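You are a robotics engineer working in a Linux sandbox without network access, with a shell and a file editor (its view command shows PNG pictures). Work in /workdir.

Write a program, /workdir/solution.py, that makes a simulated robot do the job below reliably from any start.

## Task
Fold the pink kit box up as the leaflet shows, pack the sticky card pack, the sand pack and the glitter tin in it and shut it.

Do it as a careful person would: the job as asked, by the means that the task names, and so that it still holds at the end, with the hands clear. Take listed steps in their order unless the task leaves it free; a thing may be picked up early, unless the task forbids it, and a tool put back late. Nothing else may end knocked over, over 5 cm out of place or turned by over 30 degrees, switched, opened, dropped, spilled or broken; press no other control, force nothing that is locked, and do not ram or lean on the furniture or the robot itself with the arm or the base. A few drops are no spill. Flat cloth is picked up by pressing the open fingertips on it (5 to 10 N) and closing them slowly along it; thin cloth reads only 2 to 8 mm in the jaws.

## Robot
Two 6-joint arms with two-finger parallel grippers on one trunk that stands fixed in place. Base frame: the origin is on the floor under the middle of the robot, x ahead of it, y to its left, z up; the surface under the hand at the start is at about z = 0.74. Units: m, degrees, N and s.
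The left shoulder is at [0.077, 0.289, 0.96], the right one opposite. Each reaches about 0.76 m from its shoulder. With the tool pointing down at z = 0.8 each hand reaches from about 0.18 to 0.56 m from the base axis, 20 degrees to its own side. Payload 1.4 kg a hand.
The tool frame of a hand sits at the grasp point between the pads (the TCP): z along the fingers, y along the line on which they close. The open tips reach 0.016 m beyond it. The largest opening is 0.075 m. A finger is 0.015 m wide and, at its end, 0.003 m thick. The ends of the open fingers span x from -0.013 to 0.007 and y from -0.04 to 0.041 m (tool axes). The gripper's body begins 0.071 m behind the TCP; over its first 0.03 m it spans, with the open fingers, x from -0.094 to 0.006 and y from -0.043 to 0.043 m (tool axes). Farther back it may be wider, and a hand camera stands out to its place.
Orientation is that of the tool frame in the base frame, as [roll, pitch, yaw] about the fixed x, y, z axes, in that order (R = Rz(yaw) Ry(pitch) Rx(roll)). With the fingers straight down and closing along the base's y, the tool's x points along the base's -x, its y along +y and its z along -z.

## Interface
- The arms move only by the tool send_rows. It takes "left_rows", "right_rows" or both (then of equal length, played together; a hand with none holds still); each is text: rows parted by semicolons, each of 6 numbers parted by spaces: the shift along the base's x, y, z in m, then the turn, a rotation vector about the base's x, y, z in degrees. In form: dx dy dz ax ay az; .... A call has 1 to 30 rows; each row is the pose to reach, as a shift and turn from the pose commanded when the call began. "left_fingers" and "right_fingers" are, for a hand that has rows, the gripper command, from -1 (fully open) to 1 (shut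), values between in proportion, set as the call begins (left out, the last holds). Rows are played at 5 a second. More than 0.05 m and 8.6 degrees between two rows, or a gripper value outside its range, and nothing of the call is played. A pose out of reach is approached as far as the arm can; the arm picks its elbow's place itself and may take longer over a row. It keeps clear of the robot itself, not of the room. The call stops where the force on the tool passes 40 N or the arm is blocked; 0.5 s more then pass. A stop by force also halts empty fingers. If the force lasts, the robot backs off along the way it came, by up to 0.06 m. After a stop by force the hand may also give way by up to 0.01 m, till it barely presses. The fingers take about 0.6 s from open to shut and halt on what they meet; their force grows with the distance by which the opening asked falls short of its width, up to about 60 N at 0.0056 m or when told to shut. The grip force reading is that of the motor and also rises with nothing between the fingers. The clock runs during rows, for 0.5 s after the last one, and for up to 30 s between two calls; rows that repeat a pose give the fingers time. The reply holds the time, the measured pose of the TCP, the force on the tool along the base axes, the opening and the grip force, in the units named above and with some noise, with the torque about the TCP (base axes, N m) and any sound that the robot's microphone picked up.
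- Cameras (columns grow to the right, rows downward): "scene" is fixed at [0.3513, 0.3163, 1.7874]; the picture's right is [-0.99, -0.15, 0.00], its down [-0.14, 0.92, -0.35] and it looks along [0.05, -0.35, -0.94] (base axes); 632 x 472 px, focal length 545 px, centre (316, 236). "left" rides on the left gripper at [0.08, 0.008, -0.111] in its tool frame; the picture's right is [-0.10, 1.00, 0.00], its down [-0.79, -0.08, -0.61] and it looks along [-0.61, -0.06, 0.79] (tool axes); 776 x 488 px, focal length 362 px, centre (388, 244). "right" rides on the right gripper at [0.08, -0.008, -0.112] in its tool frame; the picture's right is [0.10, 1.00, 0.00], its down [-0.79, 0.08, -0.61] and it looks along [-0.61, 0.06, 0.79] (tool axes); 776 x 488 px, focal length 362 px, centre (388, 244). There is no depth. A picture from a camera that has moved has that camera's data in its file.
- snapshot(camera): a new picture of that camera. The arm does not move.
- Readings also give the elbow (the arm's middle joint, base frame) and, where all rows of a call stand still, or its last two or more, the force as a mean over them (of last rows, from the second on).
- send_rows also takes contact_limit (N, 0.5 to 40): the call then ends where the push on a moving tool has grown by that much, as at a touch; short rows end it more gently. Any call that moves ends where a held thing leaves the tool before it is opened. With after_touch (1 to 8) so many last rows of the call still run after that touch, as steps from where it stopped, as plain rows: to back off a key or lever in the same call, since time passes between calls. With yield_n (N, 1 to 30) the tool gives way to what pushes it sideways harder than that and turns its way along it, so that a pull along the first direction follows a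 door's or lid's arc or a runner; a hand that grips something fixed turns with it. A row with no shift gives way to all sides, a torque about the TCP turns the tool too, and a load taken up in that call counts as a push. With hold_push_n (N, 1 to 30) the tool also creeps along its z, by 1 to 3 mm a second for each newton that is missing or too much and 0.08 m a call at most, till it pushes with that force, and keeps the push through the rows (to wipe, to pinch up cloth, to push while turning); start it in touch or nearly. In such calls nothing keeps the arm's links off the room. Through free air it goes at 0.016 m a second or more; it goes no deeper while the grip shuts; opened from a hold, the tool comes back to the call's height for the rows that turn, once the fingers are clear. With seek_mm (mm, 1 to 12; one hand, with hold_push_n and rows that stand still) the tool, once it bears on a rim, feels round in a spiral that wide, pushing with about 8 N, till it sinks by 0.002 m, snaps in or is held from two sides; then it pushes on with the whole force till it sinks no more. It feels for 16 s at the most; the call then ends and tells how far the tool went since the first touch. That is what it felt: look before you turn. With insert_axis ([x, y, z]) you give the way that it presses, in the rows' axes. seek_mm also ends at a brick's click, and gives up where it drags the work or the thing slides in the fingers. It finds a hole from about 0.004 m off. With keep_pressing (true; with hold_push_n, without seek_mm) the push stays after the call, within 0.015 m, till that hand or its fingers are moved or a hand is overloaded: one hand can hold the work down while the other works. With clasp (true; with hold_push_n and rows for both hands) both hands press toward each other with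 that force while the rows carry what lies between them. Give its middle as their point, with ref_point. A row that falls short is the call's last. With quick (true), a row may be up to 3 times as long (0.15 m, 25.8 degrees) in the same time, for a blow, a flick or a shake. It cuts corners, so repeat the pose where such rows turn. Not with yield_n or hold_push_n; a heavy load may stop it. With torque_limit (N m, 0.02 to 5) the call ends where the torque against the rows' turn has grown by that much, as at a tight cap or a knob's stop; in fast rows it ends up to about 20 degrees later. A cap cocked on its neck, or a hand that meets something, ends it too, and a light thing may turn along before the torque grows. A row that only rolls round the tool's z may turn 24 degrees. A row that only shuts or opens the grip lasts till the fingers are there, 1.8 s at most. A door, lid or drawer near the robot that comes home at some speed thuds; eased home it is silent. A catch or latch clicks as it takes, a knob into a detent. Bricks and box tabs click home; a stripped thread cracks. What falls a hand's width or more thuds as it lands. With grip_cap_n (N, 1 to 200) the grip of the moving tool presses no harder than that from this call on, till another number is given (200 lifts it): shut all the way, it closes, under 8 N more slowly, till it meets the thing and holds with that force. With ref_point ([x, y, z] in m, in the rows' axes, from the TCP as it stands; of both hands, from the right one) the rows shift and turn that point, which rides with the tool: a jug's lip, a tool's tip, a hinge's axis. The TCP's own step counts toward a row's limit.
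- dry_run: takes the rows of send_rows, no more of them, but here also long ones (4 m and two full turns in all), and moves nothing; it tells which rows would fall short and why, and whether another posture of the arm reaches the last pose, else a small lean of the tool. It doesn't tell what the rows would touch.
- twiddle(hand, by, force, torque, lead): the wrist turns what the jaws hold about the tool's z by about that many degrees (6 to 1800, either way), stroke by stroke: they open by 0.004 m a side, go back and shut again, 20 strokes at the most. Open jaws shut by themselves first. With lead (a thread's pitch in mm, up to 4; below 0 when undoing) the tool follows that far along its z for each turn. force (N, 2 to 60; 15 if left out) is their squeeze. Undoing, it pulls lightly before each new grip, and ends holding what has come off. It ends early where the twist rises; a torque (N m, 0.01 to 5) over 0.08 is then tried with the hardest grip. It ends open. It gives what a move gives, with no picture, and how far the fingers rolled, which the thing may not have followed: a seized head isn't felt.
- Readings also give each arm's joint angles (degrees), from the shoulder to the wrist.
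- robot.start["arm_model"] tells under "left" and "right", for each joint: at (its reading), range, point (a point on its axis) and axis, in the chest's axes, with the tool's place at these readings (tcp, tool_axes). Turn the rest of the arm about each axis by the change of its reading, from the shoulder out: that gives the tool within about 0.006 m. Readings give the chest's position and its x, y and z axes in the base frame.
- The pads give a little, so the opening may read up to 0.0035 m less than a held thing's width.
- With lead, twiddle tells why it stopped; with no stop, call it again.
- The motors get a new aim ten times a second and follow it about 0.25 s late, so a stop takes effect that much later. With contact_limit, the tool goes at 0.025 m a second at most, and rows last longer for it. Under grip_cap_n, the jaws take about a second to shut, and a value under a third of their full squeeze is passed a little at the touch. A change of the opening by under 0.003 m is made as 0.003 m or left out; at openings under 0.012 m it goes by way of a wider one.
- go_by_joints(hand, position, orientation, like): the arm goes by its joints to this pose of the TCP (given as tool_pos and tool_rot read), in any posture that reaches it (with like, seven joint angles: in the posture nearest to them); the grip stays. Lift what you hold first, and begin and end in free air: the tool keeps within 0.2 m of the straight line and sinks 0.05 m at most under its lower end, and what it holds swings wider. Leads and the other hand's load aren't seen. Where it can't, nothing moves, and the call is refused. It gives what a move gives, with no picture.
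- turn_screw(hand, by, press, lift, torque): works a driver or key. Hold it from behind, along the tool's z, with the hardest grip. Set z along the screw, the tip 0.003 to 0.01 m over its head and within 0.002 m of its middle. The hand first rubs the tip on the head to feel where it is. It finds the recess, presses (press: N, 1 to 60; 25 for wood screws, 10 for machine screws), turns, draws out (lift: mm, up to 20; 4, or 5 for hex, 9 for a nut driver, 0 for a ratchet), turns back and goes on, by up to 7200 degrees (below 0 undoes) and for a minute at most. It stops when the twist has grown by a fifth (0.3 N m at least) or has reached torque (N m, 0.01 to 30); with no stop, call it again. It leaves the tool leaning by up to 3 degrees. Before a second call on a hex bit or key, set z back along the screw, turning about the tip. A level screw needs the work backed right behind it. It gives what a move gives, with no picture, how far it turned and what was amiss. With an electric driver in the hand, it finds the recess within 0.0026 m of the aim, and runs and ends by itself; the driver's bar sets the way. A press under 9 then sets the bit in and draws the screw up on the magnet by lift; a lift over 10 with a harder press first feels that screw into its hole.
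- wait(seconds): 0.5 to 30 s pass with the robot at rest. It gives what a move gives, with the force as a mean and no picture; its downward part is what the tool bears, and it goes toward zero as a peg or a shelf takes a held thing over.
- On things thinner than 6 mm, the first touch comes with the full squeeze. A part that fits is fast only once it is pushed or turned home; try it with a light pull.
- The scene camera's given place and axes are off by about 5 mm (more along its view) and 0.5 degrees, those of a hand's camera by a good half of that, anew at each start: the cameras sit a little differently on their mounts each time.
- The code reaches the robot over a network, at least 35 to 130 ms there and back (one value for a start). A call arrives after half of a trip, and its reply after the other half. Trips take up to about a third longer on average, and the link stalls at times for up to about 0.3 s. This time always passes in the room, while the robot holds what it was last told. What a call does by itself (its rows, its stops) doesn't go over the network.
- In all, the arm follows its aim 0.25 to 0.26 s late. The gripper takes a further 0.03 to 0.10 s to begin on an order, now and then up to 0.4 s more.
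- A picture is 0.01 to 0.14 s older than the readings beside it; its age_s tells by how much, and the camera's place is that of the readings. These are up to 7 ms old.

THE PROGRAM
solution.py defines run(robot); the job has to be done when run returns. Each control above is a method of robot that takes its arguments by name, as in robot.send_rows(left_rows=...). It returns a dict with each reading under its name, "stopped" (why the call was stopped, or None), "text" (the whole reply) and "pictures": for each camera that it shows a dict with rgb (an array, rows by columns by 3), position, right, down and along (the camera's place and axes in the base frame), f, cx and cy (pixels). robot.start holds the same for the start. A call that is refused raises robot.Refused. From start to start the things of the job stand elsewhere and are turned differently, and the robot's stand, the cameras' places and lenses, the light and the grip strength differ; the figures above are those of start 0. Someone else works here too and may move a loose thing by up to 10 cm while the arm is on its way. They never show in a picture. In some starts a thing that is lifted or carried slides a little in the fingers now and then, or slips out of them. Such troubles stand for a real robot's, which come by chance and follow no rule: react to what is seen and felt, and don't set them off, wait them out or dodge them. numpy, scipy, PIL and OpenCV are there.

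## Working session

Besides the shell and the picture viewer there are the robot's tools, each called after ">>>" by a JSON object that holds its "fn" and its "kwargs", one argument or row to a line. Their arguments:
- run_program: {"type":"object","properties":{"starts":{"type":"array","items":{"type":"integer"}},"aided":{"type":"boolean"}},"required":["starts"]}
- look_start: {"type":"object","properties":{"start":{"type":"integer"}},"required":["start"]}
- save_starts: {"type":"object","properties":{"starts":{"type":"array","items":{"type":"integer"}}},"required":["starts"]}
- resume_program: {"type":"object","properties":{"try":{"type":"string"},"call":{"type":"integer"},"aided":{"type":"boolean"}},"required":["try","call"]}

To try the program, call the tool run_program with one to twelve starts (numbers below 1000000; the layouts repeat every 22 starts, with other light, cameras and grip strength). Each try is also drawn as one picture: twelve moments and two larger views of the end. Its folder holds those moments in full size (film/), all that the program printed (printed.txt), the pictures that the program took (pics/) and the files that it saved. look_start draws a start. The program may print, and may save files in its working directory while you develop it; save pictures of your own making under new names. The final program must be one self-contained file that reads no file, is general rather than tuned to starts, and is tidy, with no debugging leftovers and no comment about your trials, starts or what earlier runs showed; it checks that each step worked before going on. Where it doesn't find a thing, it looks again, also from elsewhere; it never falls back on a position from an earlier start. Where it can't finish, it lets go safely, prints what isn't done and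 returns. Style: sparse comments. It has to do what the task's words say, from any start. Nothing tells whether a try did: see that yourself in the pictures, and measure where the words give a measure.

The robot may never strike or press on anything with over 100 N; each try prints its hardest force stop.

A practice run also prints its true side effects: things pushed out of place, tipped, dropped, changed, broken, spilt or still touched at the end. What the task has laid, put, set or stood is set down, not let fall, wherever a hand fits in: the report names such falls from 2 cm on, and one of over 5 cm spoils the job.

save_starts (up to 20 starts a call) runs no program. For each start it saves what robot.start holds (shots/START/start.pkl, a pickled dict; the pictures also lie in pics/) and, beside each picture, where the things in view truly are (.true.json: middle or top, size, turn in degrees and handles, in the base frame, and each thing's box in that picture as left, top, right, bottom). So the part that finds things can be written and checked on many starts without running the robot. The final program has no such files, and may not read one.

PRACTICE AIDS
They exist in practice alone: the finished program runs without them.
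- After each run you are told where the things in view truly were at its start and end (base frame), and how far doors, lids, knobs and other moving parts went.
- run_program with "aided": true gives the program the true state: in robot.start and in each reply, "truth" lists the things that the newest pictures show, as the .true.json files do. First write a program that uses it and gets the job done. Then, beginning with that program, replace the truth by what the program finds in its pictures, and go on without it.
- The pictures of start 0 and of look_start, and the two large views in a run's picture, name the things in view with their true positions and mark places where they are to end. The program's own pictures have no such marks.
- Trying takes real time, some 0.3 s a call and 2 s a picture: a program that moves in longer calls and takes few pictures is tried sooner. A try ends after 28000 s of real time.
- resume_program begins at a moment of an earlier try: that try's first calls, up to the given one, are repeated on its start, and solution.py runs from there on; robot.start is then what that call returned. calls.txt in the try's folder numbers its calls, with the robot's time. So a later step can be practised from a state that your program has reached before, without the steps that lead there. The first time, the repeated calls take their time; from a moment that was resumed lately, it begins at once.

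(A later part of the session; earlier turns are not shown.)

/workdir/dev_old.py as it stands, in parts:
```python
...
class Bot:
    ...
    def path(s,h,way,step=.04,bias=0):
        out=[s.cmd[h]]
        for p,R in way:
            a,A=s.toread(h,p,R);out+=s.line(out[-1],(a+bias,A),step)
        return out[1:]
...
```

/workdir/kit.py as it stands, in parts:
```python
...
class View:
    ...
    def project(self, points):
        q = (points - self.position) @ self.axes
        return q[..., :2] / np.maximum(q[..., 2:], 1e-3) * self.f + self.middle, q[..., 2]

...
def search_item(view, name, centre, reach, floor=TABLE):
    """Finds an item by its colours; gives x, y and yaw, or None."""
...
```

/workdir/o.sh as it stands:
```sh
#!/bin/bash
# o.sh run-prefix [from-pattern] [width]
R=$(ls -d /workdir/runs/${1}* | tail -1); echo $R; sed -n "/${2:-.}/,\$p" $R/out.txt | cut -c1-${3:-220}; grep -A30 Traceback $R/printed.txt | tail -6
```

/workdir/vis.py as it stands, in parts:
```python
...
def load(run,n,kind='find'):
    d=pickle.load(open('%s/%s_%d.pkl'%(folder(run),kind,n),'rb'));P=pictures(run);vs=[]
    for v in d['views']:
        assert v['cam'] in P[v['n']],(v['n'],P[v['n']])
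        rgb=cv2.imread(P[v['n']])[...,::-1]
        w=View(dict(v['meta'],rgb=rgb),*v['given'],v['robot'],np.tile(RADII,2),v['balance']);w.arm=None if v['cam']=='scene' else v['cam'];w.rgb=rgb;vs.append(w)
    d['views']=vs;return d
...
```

```bash
cd /workdir && cat mock.py tmp/ed.py; python3 sm.py 080_start0 080_start5 080_start17
```

```text
import sys,pickle,time,traceback,json
sys.path.insert(0,'/workdir')
from kit import *
import kit
np.set_printoptions(precision=2,suppress=True,linewidth=250)
class Rb:
    Refused=KeyError
    def __init__(s,k): s.start=pickle.load(open('/workdir/shots/%d/start.pkl'%(k%22),'rb'))
calls=[0,0]
def play(self,paths,grips=None,holding=False,**o):
    for a,p in paths.items():
        a.command=p[-1]
        if (grips or {}).get(a) is not None: a.g=grips[a]
    calls[0]+=1;calls[1]+=max(map(len,paths.values()))
Link.play=play;Link.wait=lambda s,t:None
Arm.joints=lambda s:getattr(s,'wanted',None) if hasattr(s,'wanted') else np.delete(s.link.last[s.hand+'_joint angles'],2)
Arm.force=lambda s:ZERO;Arm.gap=lambda s:getattr(s,'g',75)
Job.tabs_home=lambda s:s.angle('inner wall')>60;Job.seat_tabs=lambda s:True
Bench.look=lambda s,*a,**k:None;Bench.pinch=lambda s,*a:None
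def land(s,arm,aim): arm.move(aim);return aim
Bench.land=land;Sight.view=lambda s,arm=None:type('V',(),{'arm':arm})
def spot(s,name,v,c,r): s.items[name]=s.real[name];s.link.far=max(FAR,*[p[0]+.06 for p in s.items.values()]);return True
Job.spot=spot
def transfer(s,name,*a,f=Job.transfer): f(s,name,*a);s.real[name]=s.items[name]
Job.transfer=transfer
def draw(s,name,f=Job.draw): f(s,name);s.real[name]=s.items[name];s.notes.append('draw')
Job.draw=draw
def lever(s,g,*a,f=Job.lever): s.notes.append('lever(%s %d %d %d)'%(g.arm.hand[0],g.s,g.camera,g.lean));x=s.box;w=g.arm.where;g.arm.where=lambda:g.arm.aim.p+x.R[:,0]*g.s*.008*(norm(g.arm.aim.force)<1);f(s,g,*a);del g.arm.where
Job.lever=lever
def carry(s,g,goals,f=Job.carry): f(s,g,goals);s.notes.append('%s%d(%.0f %.0f %.0f)%d'%(g.arm.hand[0],g.s,*s.box.centre[:2]*100,s.box.yaw(),len(goals)-1))
Job.carry=carry
def drag(s,f=Job.drag): f(s);s.notes.append('DRAG(%.0f %.0f %.0f)'%(*s.box.centre[:2]*100,s.box.yaw()))
Job.drag=drag
def attempt(s,step):
    t=time.time()
    try: step();s.inspect()
    except Failed as e:
        s.notes.append('\n  FAIL %s %s'%(e,'>'.join('%s:%d'%(f.name,f.lineno) for f in traceback.extract_tb(e.__traceback__)[1:] if f.filename.endswith('kit.py'))));s.let_go();s.fails+=1
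        if s.fails>2: raise
    if time.time()-t>8: s.notes.append('%s %.0fs'%(step.__name__,time.time()-t))
Job.attempt=attempt
def layout(k):
    T={t['name']:t for t in json.load(open('/workdir/shots/%d/pics/000_scene.true.json'%k))['things']}
    for c in('left','right'): T.update({t['name']:t for t in json.load(open('/workdir/shots/%d/pics/000_%s.true.json'%(k,c)))['things']})
    D={SAND:(.4,.3,0),CARDS:(.4,-.3,0),TIN:(.5,.3,0)}
    return (*T['pink kit box']['centre'][:2],T['pink kit box']['yaw']),{n:(*T[n]['centre'][:2],T[n]['yaw'],TABLE) if n in T else (*D[n],TABLE) for n in ITEMS}
def trial(k,box=None,upto=None):
    j=Job(Rb(k));b,j.real=layout(k%22);j.box=Box.lying(*(box or b));j.notes=[];j.fails=0;t=time.time();calls[:]=0,0
    if upto: st=j.steps();j.steps=lambda:st[upto[0]:upto[1]]
    try:
        for a in j.arms: j.go(a,j.aside(a))
        left=j.work()
    except Failed: left='gave up'
    print(k,np.array(box or b),left,calls,'%.0fs'%(time.time()-t),*j.notes,flush=True)
if __name__=='__main__':
    for k in eval(sys.argv[1]): trial(k,upto=eval(sys.argv[2]) if len(sys.argv)>2 else None)
def sub(p,*pairs):
    p='/workdir/src/'+p+('' if p.endswith('.py') else '.py') if '/' not in p else p
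    s=open(p).read()
    for a,b in zip(pairs[::2],pairs[1::2]):
        if isinstance(a,tuple): i=s.index(a[0]);k=s.index(a[1],i) if a[1] else len(s);s=s[:i]+b+s[k:]
        else:
            assert s.count(a)==1,(p,a,s.count(a));s=s.replace(a,b)
    open(p,'w').write(s)
## 080_start0
#63 clr  | #95 clr  | #126 clr  | #158 sides  | #181 sides 
    !!! FAILED the fingertip slid off the blank's edge fold_sides:1638>lever:1617
    | #212 sides ls=24>12 rs=109>58
    #239 overfold:1497>stroke STOP row 8 (right hand): the force on the tool passed its limit at 40 N (t
    !!! FAILED stop fold_sides:1639>stroke:1511>overfold:1497>move:368>play:445
    | #249 sides rs=150>85 rfe=-13 rbe=-13 | #275 sides ls=150>85 lfe=-14 lbe=-14 | #309 ears ls=86 lbe=162>91 | #332 ears rs=87 rbe=158>90 | #355 ears rs=85 ls=86 lfe=147>83 | #378 ears rfe=136>76 rs=87 | #401 front rs=88 fw=89 wt=94>72 iw=105 lfe=90 ls=89 rfe=91 [#421 lr err 0 2 -1 rfe-10]
    #431 roll_in:1700>fold_front STOP row 2 (left hand): the held thing left the tool
    #433 roll_in:1700>fold_front STOP row 2 (left hand): the held thing left the tool | #457 press_tabs wt=81 iw=98 (click click) | #469 raise_back bw=35 | #502 wings llw=154>89 bw=32 lf=-1 | #537 wings rlw=154>88 bw=28 | #573 flap lf=122>68 bw=23 | #609 pack 
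    !!! FAILED the sand pack has been moved pack:2068>transfer:1997
    | #622 pack  | #656 pack  | #693 pack  | #729 shut bw=87 l=91 lf=111>89 lbe=89 | #766 press_lid l=93 lf=86 | LEFT [] | END t=1092 real=1234 calls=776 lfe=90 ls=89 fw=89 wt=80 iw=99 lbe=89 bw=87 rfe=90 llw=88 rs=89 l=94 rbe=89 rlw=88 lf=86
## 080_start17
#62 clr  [#65 spot sp None NONE] [#68 spot sp left NONE] [#73 spot sp left NONE] [#78 spot sp right NONE] [#83 spot sp left NONE] [#88 spot sp right NONE] | #120 clr  | #133 clr  [#136 spot gt None NONE] | #170 sides  | #193 sides ls=34>16 rs=150>88 rfe=-14 rbe=-14 | #238 sides rs=88 | #258 sides ls=150>86 rs=86 lfe=-15 lbe=-15 | #293 ears ls=88 lbe=160>90 | #316 ears ls=86 rs=88 rbe=165>93 | #339 ears lfe=151>86 | #362 ears rfe=143>81 | #385 front rs=89 fw=89 wt=96>81 iw=100 lfe=91 rfe=89 ls=88
    #416 roll_in:1700>fold_front STOP row 2 (left hand): the held thing left the tool (click click) | #441 raise_back bw=35 | #470 wings llw=154>89 bw=32 lf=-1 | #506 wings rlw=154>88 bw=27 | #542 flap bw=23 lf=122>69 | #578 pack  | #614 pack  | #649 pack  | #685 shut iw=97 wt=83 bw=87 l=90 lf=118>90 rbe=89 | LEFT [] | END t=1090 real=1216 calls=721 lfe=90 ls=89 fw=89 wt=84 iw=95 lbe=89 bw=87 rfe=90 rs=89 llw=88 l=90 lf=89 rlw=88 rbe=89
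## 080_start5
#64 clr  | #96 clr  | #126 clr  | #158 sides rs=149>84 ls=35>17 rbe=-12 rfe=-12 | #202 sides ls=150>85 lbe=-13 lfe=-13 | #237 ears ls=87 lbe=158>89 | #260 ears ls=85 rs=85 rbe=162>91 | #283 ears ls=87 lfe=155>88 | #306 ears rs=85 rfe=143>81 | #329 front rs=88 fw=90 wt=90>76 iw=102 rfe=90 lfe=91 ls=89
    #360 roll_in:1700>fold_front STOP row 2 (left hand): the held thing left the tool | #386 press_tabs wt=81 iw=98 (click click) | #398 raise_back bw=35 | #427 wings iw=100 llw=154>89 lf=-1 bw=33 | #463 wings rlw=153>88 bw=29 | #499 flap lf=122>68 bw=24 | #535 pack  | #569 pack  | #605 pack  | #640 shut l=90 bw=88 lf=117>91 rbe=89 [#677 slr err -2 1 1 wt+10 iw-10] | #678 press_lid lf=87 l=93 [#680 l err 0 0 0 wt+10 iw-10] [#688 slr err -2 0 1 wt+10 iw-10] | #689 press_lid  [#691 l err 0 0 0 wt+10 iw-10] [#699 slr err -2 0 1 wt+10 iw-10] | LEFT ['press the lid home'] | END t=1040 real=1137 calls=699 rlw=88 lf=86 l=93 rbe=89 bw=87 llw=88 lbe=89 rs=89 ls=89 rfe=90 fw=90 wt=79 iw=100 lfe=90
```

```bash
cd /workdir && ./o.sh 080_start0 "=== #609" 200 | head -30; ./o.sh 080_start17 "=== #62" 200 | head -42
```

```text
/workdir/runs/080_start0
=== #609 pack  t=866 real=986 [416 -16 180]
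#613 spot sp left [410 381 207 740] err [4 -1] -1 
#614 go:1234>transfer L e[6 1 0] F[-2 -1 5] g63.7 sp=[426 389 749 -152 0]
#615 settle:380>transfer L e[-1 1 -1] F[0 -1 4] g63.7 sp=[492 390 749 -152 0]
#617 spot sp left [486 381 207 740] err [2 -3] -1 
!!! FAILED the sand pack has been moved pack:2068>transfer:1997
#621 look slr 0.99 moved[0 0] 0.1 err[-2 1] -0  
=== #622 pack  t=880 real=1000 [416 -17 180]
#624 spot sp left [486 383 208 740] err [2 -2] 0 
#628 spot sp left [487 381 207 740] err [3 -4] -1 
#635 transfer:2008>pack L e[1 3 0] F[-1 -1 -4] g39.4 sp=[381 -21 811 90 0]
#638 transfer:2013>pack L e[2 -1 0] F[-1 0 0] g39.4 sp=[380 -18 759 91 0]
#641 transfer:2015>pack L e[1 0 1] F[0 0 -2] g39.4 sp=[381 -18 752 90 0]
#647 look slr 0.98 moved[2 0] -0.5 err[-2 -1] 0  
#651 spot sp left [374 -23 90 742] err [2 1] 0 
#655 look slr 0.99 moved[0 0] 0.1 err[-1 0] 0  
=== #656 pack  t=922 real=1047 [414 -17 179]
#660 spot scp right [343 -447 75 740] err [0 3] 0 
#664 spot scp right [343 -447 75 740] err [0 3] 0 
#671 transfer:2008>pack R e[121 95 50] F[-1 1 4] g51.4 q[38 20 113 36 93 20] miss[  0.3 -36.7  50.2 -14.7  -3.9 -20.7] scp=[320 -90 831 21 1]
#672 transfer:2008>pack R e[2 0 -3] F[1 1 12] g51.4 scp=[441 6 779 0 0]
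#675 transfer:2013>pack R e[2 3 -1] F[0 0 7] g51.4 scp=[441 3 762 -1 1]
#676 settle:380>transfer R e[2 1 -3] F[0 0 4] g51.4 scp=[441 5 759 0 1]
#678 transfer:2015>pack R e[2 0 -2] F[0 0 3] g51.4 scp=[441 5 751 0 1]
#680 transfer:2017>pack R e[-3 -1 -5] F[3 2 21] g59.4
#684 look slr 0.97 moved[0 0] -0.1 err[-1 0] 0  
#688 spot scp left [436 -2 0 742] err [3 -2] 0 
#692 look slr 0.97 moved[0 0] 0.1 err[-1 0] 0  
=== #693 pack  t=973 real=1100 [414 -17 179]
/workdir/runs/080_start17
=== #62 clear_table  t=102 real=76 [478 -166 -11]
#65 spot sp None NONE 
#68 go:1234>search L e[3 4 5] F[-4 -1 -25] g75.0
#68 spot sp left NONE 
#73 spot sp left NONE 
#78 spot sp right NONE 
#83 spot sp left NONE 
#88 spot sp right NONE 
#93 spot sp left [446 234 272 740] err [0 0] -1 
#97 spot sp left [448 233 272 740] err [2 -1] -1 
#102 spot sp left [447 231 272 740] err [1 -3] -1 
#108 transfer:2008>park L e[-3 2 -2] F[1 -1 4] g39.3 sp=[410 385 776 -87 0]
#109 settle:380>transfer L e[0 2 0] F[1 -1 -1] g39.3 sp=[413 386 778 -88 0]
#111 transfer:2013>park L e[-2 -2 0] F[0 1 3] g39.3 sp=[410 383 756 -88 0]
#112 settle:380>transfer L e[0 0 -1] F[0 0 0] g39.3 sp=[413 384 755 -88 0]
#113 transfer:2015>park L e[-2 0 1] F[1 0 1] g39.3 sp=[411 383 749 -88 0]
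#115 transfer:2017>park L e[6 5 0] F[-1 -2 -3] g47.4 sp=[414 384 749 -88 0]
#119 look slr 0.97 moved[0 1] 0.1 err[0 1] -0  
=== #120 clear_table  t=193 real=152 [478 -165 -11]
#123 spot scp None [373 -449 29 740] err [2 -2] -3 
#127 spot scp right [370 -447 32 740] err [-1 0] 0 
#132 look slr 0.97 moved[0 0] -0.1 err[0 0] -0  
=== #133 clear_table  t=215 real=170 [478 -165 -11]
#136 spot gt None NONE 
#141 spot gt left [521 247 0 740] err [2 -2] 32 
#142 go:1234>peer L e[-2 0 -3] F[1 1 18] g75.0
#145 spot gt left [519 248 0 740] err [0 -1] 32 
#150 spot gt left [520 247 0 740] err [1 -2] 32 
#157 transfer:2008>park L e[-1 0 1] F[0 0 -1] g35.7 gt=[442 493 782 -32 0]
#160 transfer:2013>park L e[-2 0 1] F[1 0 -3] g35.7 gt=[442 491 761 -32 0]
#163 transfer:2015>park L e[0 0 1] F[0 1 -6] g35.7 gt=[444 492 752 -32 0]
#164 grip:383>transfer L e[0 1 -1] F[0 0 0] g43.8 gt=[444 492 749 -32 0]
#169 look slr 0.97 moved[0 1] 0.1 err[1 1] -0  
=== #170 fold_sides  t=274 real=220 [479 -165 -11]
#172 look l 0.90 moved[-5 2] -0.8 err[-4 3] -1  
#176 land:1278>drag L e[4 -2 6] F[2 0 -4] g0.0 BOX=[486 -167 742 -12 0]
#180 look rl 0.93 moved[6 -4] 0.9 err[-2 0] 1  
#186 drag:1587>fold_sides L e[3 1 2] F[-3 0 4] g0.0 R e[-1 0 1] F[1 0 0] g0.0 BOX=[395 -116 741 -35 0]
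#192 look slr 0.93 moved[20 -6] 7.5 err[1 1] -0  
=== #193 fold_sides  t=310 real=260 [391 -116 -35]
#195 look l 0.88 moved[-1 -2] -0.4 err[0 -1] -1  
```

```bash
cd /workdir && cat src/c_eye.py
```

```text
PINK = .112
# The items: length, width, height, the height of their coloured side, and their print as colour patches.
SAND, CARDS, TIN = 'sand pack', 'sticky card pack', 'glitter tin'
ITEMS = {
    SAND: ((88, 40, 18), 18, (-.17, .3), [(0, 0, 88, 40, (0, .03))] + [
        (x, -7, 11.5, 20, tint) for x, tint in zip(np.linspace(-34, 34, 6), (
            (.36, -.06), (.05, -.3), (-.3, -.1), (-.12, .27), (.14, .08), (.2, -.2)))]),
    CARDS: ((76, 52, 16), 16, (0, -.22), [(0, 0, 76, 52, (0, -.22))]),
    TIN: ((37, 37, 19), 5, (-.33, -.17), [(0, 0, 37, 37, (-.33, -.17))])}


class View:
    """A picture with its camera's pose, balanced on the table's colour, and with the robot masked out."""

    def __init__(self, picture, position, axes, robot, radii, balance=None):
        self.f, self.middle = picture['f'], np.array([picture['cx'], picture['cy']]) - .5
        self.position, self.axes = self.given = position, axes
        rgb = cv2.GaussianBlur(np.asarray(picture['rgb'], 'f4'), (0, 0), .6) + 6
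        self.light = rgb.sum(-1)
        self.free = np.ones(self.light.shape, 'f4')
        for at, depth, r in zip(*self.project(robot), radii):
            if depth > r and norm(at) < 5000:
                stretch = np.hypot(1, min(norm(at - self.middle) / self.f, 1.3))
                cv2.circle(self.free, tuple(int(v) for v in at), int(self.f * (r + .002) * stretch / depth + 3), 0, -1)
        self.balance = self.table_colour(rgb) if balance is None else balance
        rgb = rgb / self.balance.astype('f4')
        rgb /= rgb.sum(-1, keepdims=True) + .12
        self.pink = rgb @ np.array([1, -1.6, .6], 'f4') / PINK
        self.tint = rgb @ np.array([[1, -.5], [-1, -.5], [0, 1]], 'f4')

    def table_colour(self, rgb):
        spots = self.project(np.array(list(product(np.linspace(.27, .68, 60), np.linspace(-.4, .4, 90), [TABLE]))))[0]
        colours = self.read(rgb, spots[None])[0][self.read(self.free, spots[None])[0] > .99]
        if len(colours) < 50:
            return np.array([170., 160, 145])
        pink = colours @ [1, -1.6, .6] / colours.sum(1)
        return np.median(colours[pink <= np.percentile(pink, 10) + .04], 0)

    def project(self, points):
        q = (points - self.position) @ self.axes
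        return q[..., :2] / np.maximum(q[..., 2:], 1e-3) * self.f + self.middle, q[..., 2]

    def rays(self, pixels):
        return np.c_[(pixels - self.middle) / self.f, np.ones(len(pixels))] @ self.axes.T

    @staticmethod
    def read(image, pixels):
        return cv2.remap(image, pixels.clip(-9, 9999).astype('f4'), None, cv2.INTER_LINEAR)

    def from_above(self, image, centre, half, pitch, z):
        """The image as it lies on a level plane, with rows along y and columns along x."""
        x, y = np.meshgrid(*[centre[k] + np.arange(-int(half[k] / pitch), int(half[k] / pitch) + 1) * pitch for k in (0, 1)])
        pixels = self.project(np.dstack([x, y, np.full(x.shape, z)]))[0]
        free = self.read(self.free, pixels)
        return self.read(image, pixels) * (free if image.ndim == 2 else free[..., None]), np.dstack([x, y])

    def shadow(self, points, z):
        """Where points are seen on a level plane."""
        return (self.position + (points - self.position) * ((z - self.position[2]) / np.minimum(
            points[:, 2] - self.position[2], -.02))[:, None])[:, :2]


def paint(canvas, points, value):
    corners = np.round((points + canvas.shape[0] // 2) * 16).astype('i4')
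    cv2.fillConvexPoly(canvas, cv2.convexHull(corners), value, shift=4)


def best_match(image, grid, templates, method):
    """The best score, place and key among the templates."""
    found = []
    for key, template in templates:
        h = template.shape[0] // 2
        scores = cv2.matchTemplate(cv2.copyMakeBorder(image, h, h, h, h, cv2.BORDER_CONSTANT), template, method)
        k = np.unravel_index(np.argmax(scores), scores.shape)
        found.append((scores[k], grid[k], key))
    return max(found, key=lambda match: match[0])


def search_box(view, box, reach, yaws):
    """Finds the box's pose by its pink shape."""
    pitch = .003
    image, grid = view.from_above(np.clip(2.5 * view.pink - 1, -1, 1), box.centre, (reach + .3, reach + .3), pitch, TABLE)

    def template(yaw):
        canvas = np.zeros((241, 241), 'f4')
        for outline in Box.lying(*box.centre[:2], yaw, box.angles).outlines():
            paint(canvas, (view.shadow(outline, TABLE) - box.centre[:2]) / pitch, 1)
        return canvas
    _, at, yaw = best_match(image, grid, [(yaw, template(yaw)) for yaw in yaws], cv2.TM_CCORR)
    return Box.lying(*at, yaw, box.angles)


def footprint(name, x, y, yaw):
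    length, width, _ = ITEMS[name][0]
    return patch_outline(name, 0, 0, length, width) @ rot_z(yaw).T / 1000 + [x, y, TABLE]


def patch_outline(name, x, y, length, width):
    if name == TIN:
        return np.array([(cos(a), sin(a), 0) for a in range(0, 360, 15)]) * length / 2
    return np.array([(x + a * length / 2, y + b * width / 2, 0) for a, b in ((1, 1), (-1, 1), (-1, -1), (1, -1))])


def search_item(view, name, centre, reach, floor=TABLE):
    """Finds an item by its colours; gives x, y and yaw, or None."""
    (length, width, height), skirt, side_tint, patches = ITEMS[name]
    z = floor + height / 1000
    tint = view.tint * (view.pink < .5)[..., None] if floor > TABLE and name != SAND else view.tint
    yaws = [0] if name == TIN else np.arange(0, 360 if name == SAND else 180, 10)

    def template(yaw, pitch):
        canvas = np.zeros((2 * int((np.hypot(length, width) / 2000 + .015) / pitch * 1.0) + 1,) * 2 + (2,), 'f4')
        fine = cv2.resize(canvas, None, fx=3, fy=3)
        top = footprint(name, *centre, yaw) + UP * (z - TABLE)
        paint(fine, (view.shadow(np.vstack([top, top - UP * skirt / 1000]), z) - centre) / pitch * 3, side_tint)
        for *patch, colour in patches:
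            paint(fine, (patch_outline(name, *patch) @ rot_z(yaw).T)[:, :2] / 1000 / pitch * 3, colour)
        return cv2.resize(fine, canvas.shape[:2], interpolation=cv2.INTER_AREA)
    for pitch in (.002, .001, .0006):
        image, grid = view.from_above(tint, centre, np.add(reach, (.06, .06)), pitch, z)
        templates = {yaw: template(yaw, pitch) for yaw in yaws}
        _, centre, yaw = best_match(image, grid, templates.items(), cv2.TM_CCORR)
        reach, yaws = .008, [0] if name == TIN else yaw + np.linspace(-1, 1, 9) * pitch * 4000
    model = templates[yaw]
    half = (model.shape[0] // 2 + .5) * pitch
    inside = norm(model) > .01
    seen, model = view.from_above(tint, centre, (half, half), pitch, z)[0][inside], model[inside]
    strength, likeness = np.sum(seen * model) / np.sum(model ** 2), np.sum(unit(seen.ravel()) * unit(model.ravel()))
    return (*centre, yaw) if strength > .33 and likeness > .72 else None


class Rims:
    """The rims of the panels that a view should show, where pink ends or a cut edge crosses it."""

    def __init__(self, box, view, chosen=slice(None)):
        p, R = box.places()
        panel, cut = RIM_PANEL[chosen], RIM_CUT[chosen]
        point = p[panel] + (R[panel] @ RIM_POINT[chosen, :, None])[..., 0]
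        out, up = (R[panel] @ RIM_OUT[chosen, :, None])[..., 0], R[panel][..., 2]
        pixel, depth = view.project(point)
        along, outwards, upwards = (view.project(point + v * .0012)[0] - pixel for v in (np.cross(up, out), out, up))
        normal = unit(along)[:, ::-1] * [1, -1]
        normal *= np.where(dot(outwards, normal) < 0, -1, 1)[:, None]
        half = abs(dot(upwards, normal))
        band = cut & (dot(view.position - point, out) > 0)
        inner = np.where(band, -half, half)
        probes = np.vstack([pixel + normal * s[:, None] for s in (inner.clip(max=0) - 2, half + 2.5, 0 * half)])
        before, beyond, through = np.split(box.hit(view.position, view.rays(probes)), 3, 1)
        before, beyond = np.isfinite(before).any(0), np.isfinite(beyond).any(0)
        through[panel, np.arange(len(panel))] = np.inf
        use = (depth > .04) & (through.min(0) > depth - .002) & (view.read(view.free, pixel[None])[0] > .99)
        use &= (before != beyond) | (before & band & (half > .45))
        use &= norm(along) > .3 * view.f * .0012 / depth.clip(.01)
        thin = before & beyond & (half < 1.2)
        self.view = view
        self.panel, self.point, self.pixel, self.normal = panel[use], point[use], pixel[use], normal[use]
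        self.drops, self.rises = before[use, None], beyond[use, None]
        self.inner, self.outer = np.where(thin, -1.2, inner)[use, None], np.where(thin, 1.2, half)[use, None]
        slope = np.c_[self.normal, -dot(self.normal, self.pixel - view.middle) / view.f]
        self.slope = slope @ view.axes.T * view.f / depth[use, None]

    def response(self, shifts):
        """How much each rim's pattern is seen at each shift across it."""
        if not len(self.pixel):
            return np.zeros((0, len(shifts)))

        def at(image, offset):
            return self.view.read(image, self.pixel[:, None] + self.normal[:, None] * (offset + shifts)[..., None])
        pink, free = self.view.pink, self.view.free
        drop = (at(pink, self.inner - 1.2) - at(pink, self.inner + 1.2)).clip(0, 1)
        rise = (at(pink, self.outer + 1.2) - at(pink, self.outer - 1.2)).clip(0, 1)
        both = np.sqrt(drop * rise) * 1.3
        seen = at(free, self.inner - 1.2) * at(free, self.outer + 1.2) > .99
        return np.where(self.drops & self.rises, both, np.where(self.drops, drop, rise)) * seen

    def offsets(self, reach):
        shifts = np.arange(-np.ceil(reach.max(initial=3)) - 2, reach.max(initial=3) + 2.1, .5)
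        response = self.response(shifts)
        k = np.argmax(response * np.exp(-.5 * (shifts / reach[:, None]) ** 4), 1)
        peak = response[np.arange(len(k)), k]
        weight = (response - .6 * peak[:, None]).clip(0) * (abs(shifts - shifts[k, None]) < 2.3)
        return weight @ shifts / (weight.sum(1) + 1e-9), (peak > .2) & (abs(shifts[k]) < reach * 1.3)

    def matched(self, within=1.5):
        return self.response(np.arange(-within, within + .1, .75)).max(1, initial=0) > .2

    def rates(self, box):
        """Pixels for each mm and degree of the box, of its creases and of the camera."""
        def turning(centre):
            return np.cross(self.point - centre, self.slope) * np.pi / 180
        p, R = box.places()
        creases = [turning(p[k] + R[k] @ crease / 1000) @ R[k] @ np.cross(way, UP)
                   for k, (_, crease, way, _) in enumerate(PANELS.values()) if k]
        return (np.c_[self.slope / 1000, turning(box.centre), np.transpose(creases) * MOVES[self.panel]],
                -np.c_[self.slope / 1000, turning(self.view.position)])


def fit_box(guess, views, box_sd, view_sd, rounds=8):
    """Fits the box and the cameras to the rims in the views; gives the box, the changes and their information."""
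    sd = np.concatenate([box_sd] + list(view_sd))
    for view in views:
        view.position, view.axes = view.given
    x, box, size = np.zeros(len(sd)), guess, len(box_sd)
    for k in range(rounds):
        rows, misses, weights = [], [], []
        for n, view in enumerate(views):
            rims = Rims(box, view)
            J = np.zeros((len(rims.pixel), len(sd)))
            J[:, :size], J[:, size + 6 * n:size + 6 * n + 6] = rims.rates(box)
            reach = np.maximum(np.minimum(2.2 * norm(J * sd), 45) * .62 ** k, 2.5)
            offset, found = rims.offsets(reach)
            rows, misses, weights = rows + [J[found]], misses + [offset[found]], weights + [reach[found]]
        J, miss, scale = np.vstack(rows), np.concatenate(misses), np.maximum(np.concatenate(weights) / 5, .7)
        step = np.zeros(len(sd))
        for loose in (4, 2, 1, 1):
            weight = 1 / (1 + ((miss - J @ step) / scale / loose) ** 2) / (2 * scale) ** 2
            information = J.T @ (J * weight[:, None])
            step = np.linalg.solve(information + np.diag(sd ** -2), J.T @ (weight * miss) - x / sd ** 2)
        x += step
        box = Box(guess.centre + x[:3] / 1000, turn(x[3:6]) @ guess.R,
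                  {name: guess.angles[name] + change for name, change in zip(CREASES, x[6:size])})
        for view, change in zip(views, x[size:].reshape(-1, 6)):
            view.position, view.axes = view.given[0] + change[:3] / 1000, turn(change[3:]) @ view.given[1]
    return box, x, information


def agreement(box, views):
    """For each panel, how many of its rim points the views should show, and how many they do."""
    shown, matched = np.zeros((2, len(PANELS)))
    for view in views:
        rims = Rims(box, view)
        shown += np.bincount(rims.panel, minlength=len(PANELS))
        matched += np.bincount(rims.panel, rims.matched(), len(PANELS))
    return shown, matched


def search_crease(box, views, crease, angles):
    chosen = MOVES[RIM_PANEL, CREASES.index(crease)]

    def score(angle):
        return sum(np.sum(Rims(box.bent({crease: angle}), view, chosen).matched(2.25) - .45) for view in views)
    return box.bent({crease: max(angles, key=score)})


def finger_tips(views, expected):
    """The pixels of the open fingers' tips, which stay dark in all the views."""
    light = np.max([view.light for view in views], 0)
    tips = []
    for u, v in np.round(expected).astype(int):
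        patch = cv2.resize(light[v - 30:v + 45, u - 35:u + 35], None, fx=4, fy=4, interpolation=cv2.INTER_CUBIC)
        dark = patch < (np.percentile(patch, 4) + np.percentile(patch[:140], 40)) / 2
        _, labels, stats, _ = cv2.connectedComponentsWithStats(dark.astype('u1'))
        rows, columns = np.nonzero(labels == 1 + np.argmax(stats[1:, 4]))
        end = rows < rows.min() + 24
        tips.append((np.array([columns[end].mean(), rows[end].mean()]) - 1.5) / 4 + [u - 35, v - 30])
    return np.array(tips)
```

```bash
cd /workdir && cat vis.py; python3 vis.py 080_start17 65 1.5
```

```text
import sys,pickle,glob,os,re
sys.path.insert(0,'/workdir')
from kit import *
np.set_printoptions(precision=1,suppress=True,linewidth=250)
def short(n): return ''.join(w[0] for w in n.split())
def folder(run): return glob.glob('/workdir/runs/%s*'%run)[0]
def pictures(run):
    R=folder(run);ns=[int(l.split()[0]) for l in open(R+'/calls.txt') if l.strip().endswith('snapshot')]
    fs=sorted([f for f in glob.glob(R+'/pics/*.png') if not os.path.basename(f).startswith('000')],key=lambda f:int(os.path.basename(f).split('_')[0]))
    return dict(zip(ns[::-1],fs[::-1]))
def load(run,n,kind='find'):
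    d=pickle.load(open('%s/%s_%d.pkl'%(folder(run),kind,n),'rb'));P=pictures(run);vs=[]
    for v in d['views']:
        assert v['cam'] in P[v['n']],(v['n'],P[v['n']])
        rgb=cv2.imread(P[v['n']])[...,::-1]
        w=View(dict(v['meta'],rgb=rgb),*v['given'],v['robot'],np.tile(RADII,2),v['balance']);w.arm=None if v['cam']=='scene' else v['cam'];w.rgb=rgb;vs.append(w)
    d['views']=vs;return d
def true_angles(d): return {n:t['now'] for n,t in d['truth'].items() if n in CREASES}
def draw(box,views,out='/workdir/tmp/a.png',scale=1.0,crop=True):
    ims=[]
    for v in views:
        k=2;im=cv2.resize(v.rgb[...,::-1],None,fx=k,fy=k,interpolation=cv2.INTER_CUBIC);im=np.clip(im*1.4,0,255).astype('u1');im[cv2.resize(v.free,None,fx=k,fy=k)<.5]//=2
        r=Rims(box,v)
        for p,m in zip(r.pixel,r.matched()): cv2.circle(im,tuple(int(x) for x in (p+.5)*k),2,(0,255,0) if m else (255,0,0),-1)
        if crop and len(r.pixel):
            a=np.maximum(r.pixel.min(0)*k-50,0).astype(int);b=(r.pixel.max(0)*k+50).astype(int);im=im[a[1]:b[1],a[0]:b[0]]
        ims.append(cv2.resize(im,None,fx=480*scale/im.shape[0],fy=480*scale/im.shape[0],interpolation=cv2.INTER_AREA))
    h=min(i.shape[0] for i in ims);cv2.imwrite(out,np.hstack([i[:h] for i in ims]))
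def errs(box,d,tol=4):
    t=d['truth'].get('pink kit box');T=true_angles(d)
    if box is None: return 'NONE'
    return '%.2f %s %.1f '%(share(box,d['views']),(box.R.T@(box.centre-t['centre']-d['off'])*1000)[:2],wrap(box.yaw()-t['yaw']))+' '.join('%s=%.0f(%.0f)'%(short(n),box.angles[n],a) for n,a in T.items() if abs(box.angles[n]-a)>tol)
def refind(d,otherwise=None):
    for v in d['views']: v.position,v.axes=v.given
    return Sight.find(d['guess'],d['views'],d.get('otherwise',[]) if otherwise is None else otherwise,d.get('fast',set()),d['moved'])
if __name__=='__main__':
    d=load(sys.argv[1],int(sys.argv[2]));b=refind(d);print(errs(b,d));draw(b or d['guess'],d['views'],scale=float(sys.argv[3]) if len(sys.argv)>3 else 1)Traceback (most recent call last):
  File "/workdir/vis.py", line 37, in <module>
    d=load(sys.argv[1],int(sys.argv[2]));b=refind(d);print(errs(b,d));draw(b or d['guess'],d['views'],scale=float(sys.argv[3]) if len(sys.argv)>3 else 1)
  File "/workdir/vis.py", line 12, in load
    d=pickle.load(open('%s/%s_%d.pkl'%(folder(run),kind,n),'rb'));P=pictures(run);vs=[]
                  ~~~~^^^^^^^^^^^^^^^^^^^^^^^^^^^^^^^^^^^^^^^^^^
FileNotFoundError: [Errno 2] No such file or directory: '/workdir/runs/080_start17/find_65.pkl'
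```

View /workdir/tmp/a.png

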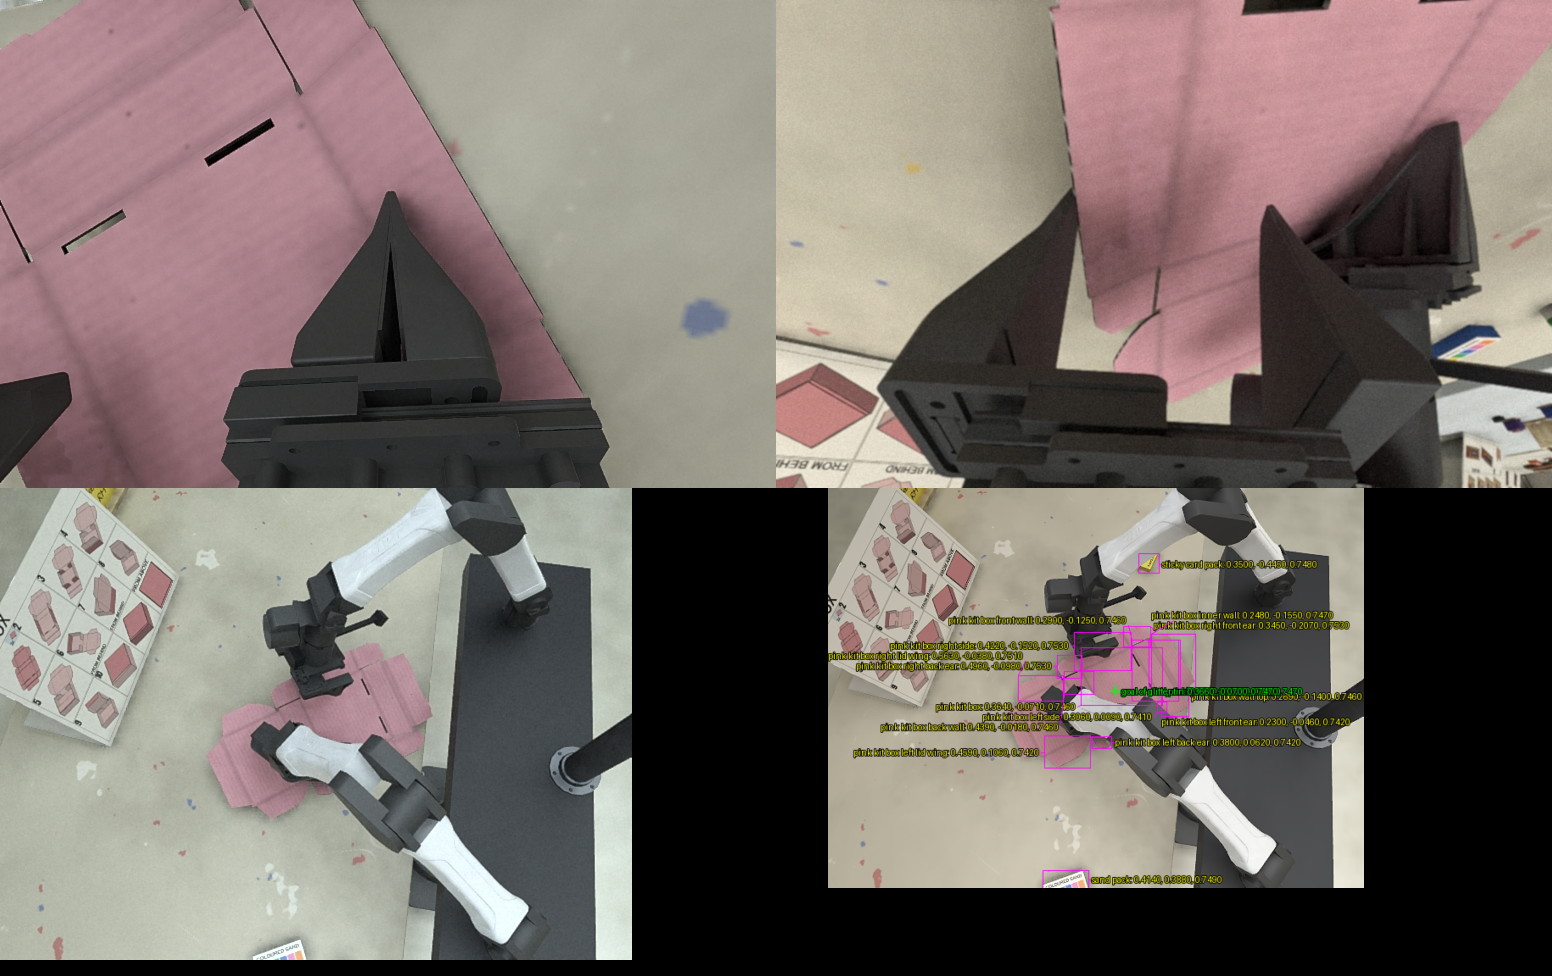

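```bash
cd /workdir && cat > tmp/sp.py <<'E'
import sys
sys.path.insert(0,'/workdir')
from vis import *
d=load(sys.argv[1],int(sys.argv[2]),'spot');v=d['views'][0]
im=np.clip(v.rgb[...,::-1]*1.3,0,255).astype('u1');im[v.free<.5]//=2
t=d['truth'].get(d['name'])
if t: cv2.circle(im,tuple(int(x) for x in v.project(np.array(t['centre']))[0]),25,(0,255,0),1)
cv2.imwrite('/workdir/tmp/a.png',cv2.resize(im,None,fx=1.4,fy=1.4))
print(d['name'],search_item(v,d['name'],np.array(d['centre']),d['reach']),t and t['centre'])
E
python3 tmp/sp.py 080_start17 65
```

```text
sand pack None [0.451, 0.235, 0.749]
```

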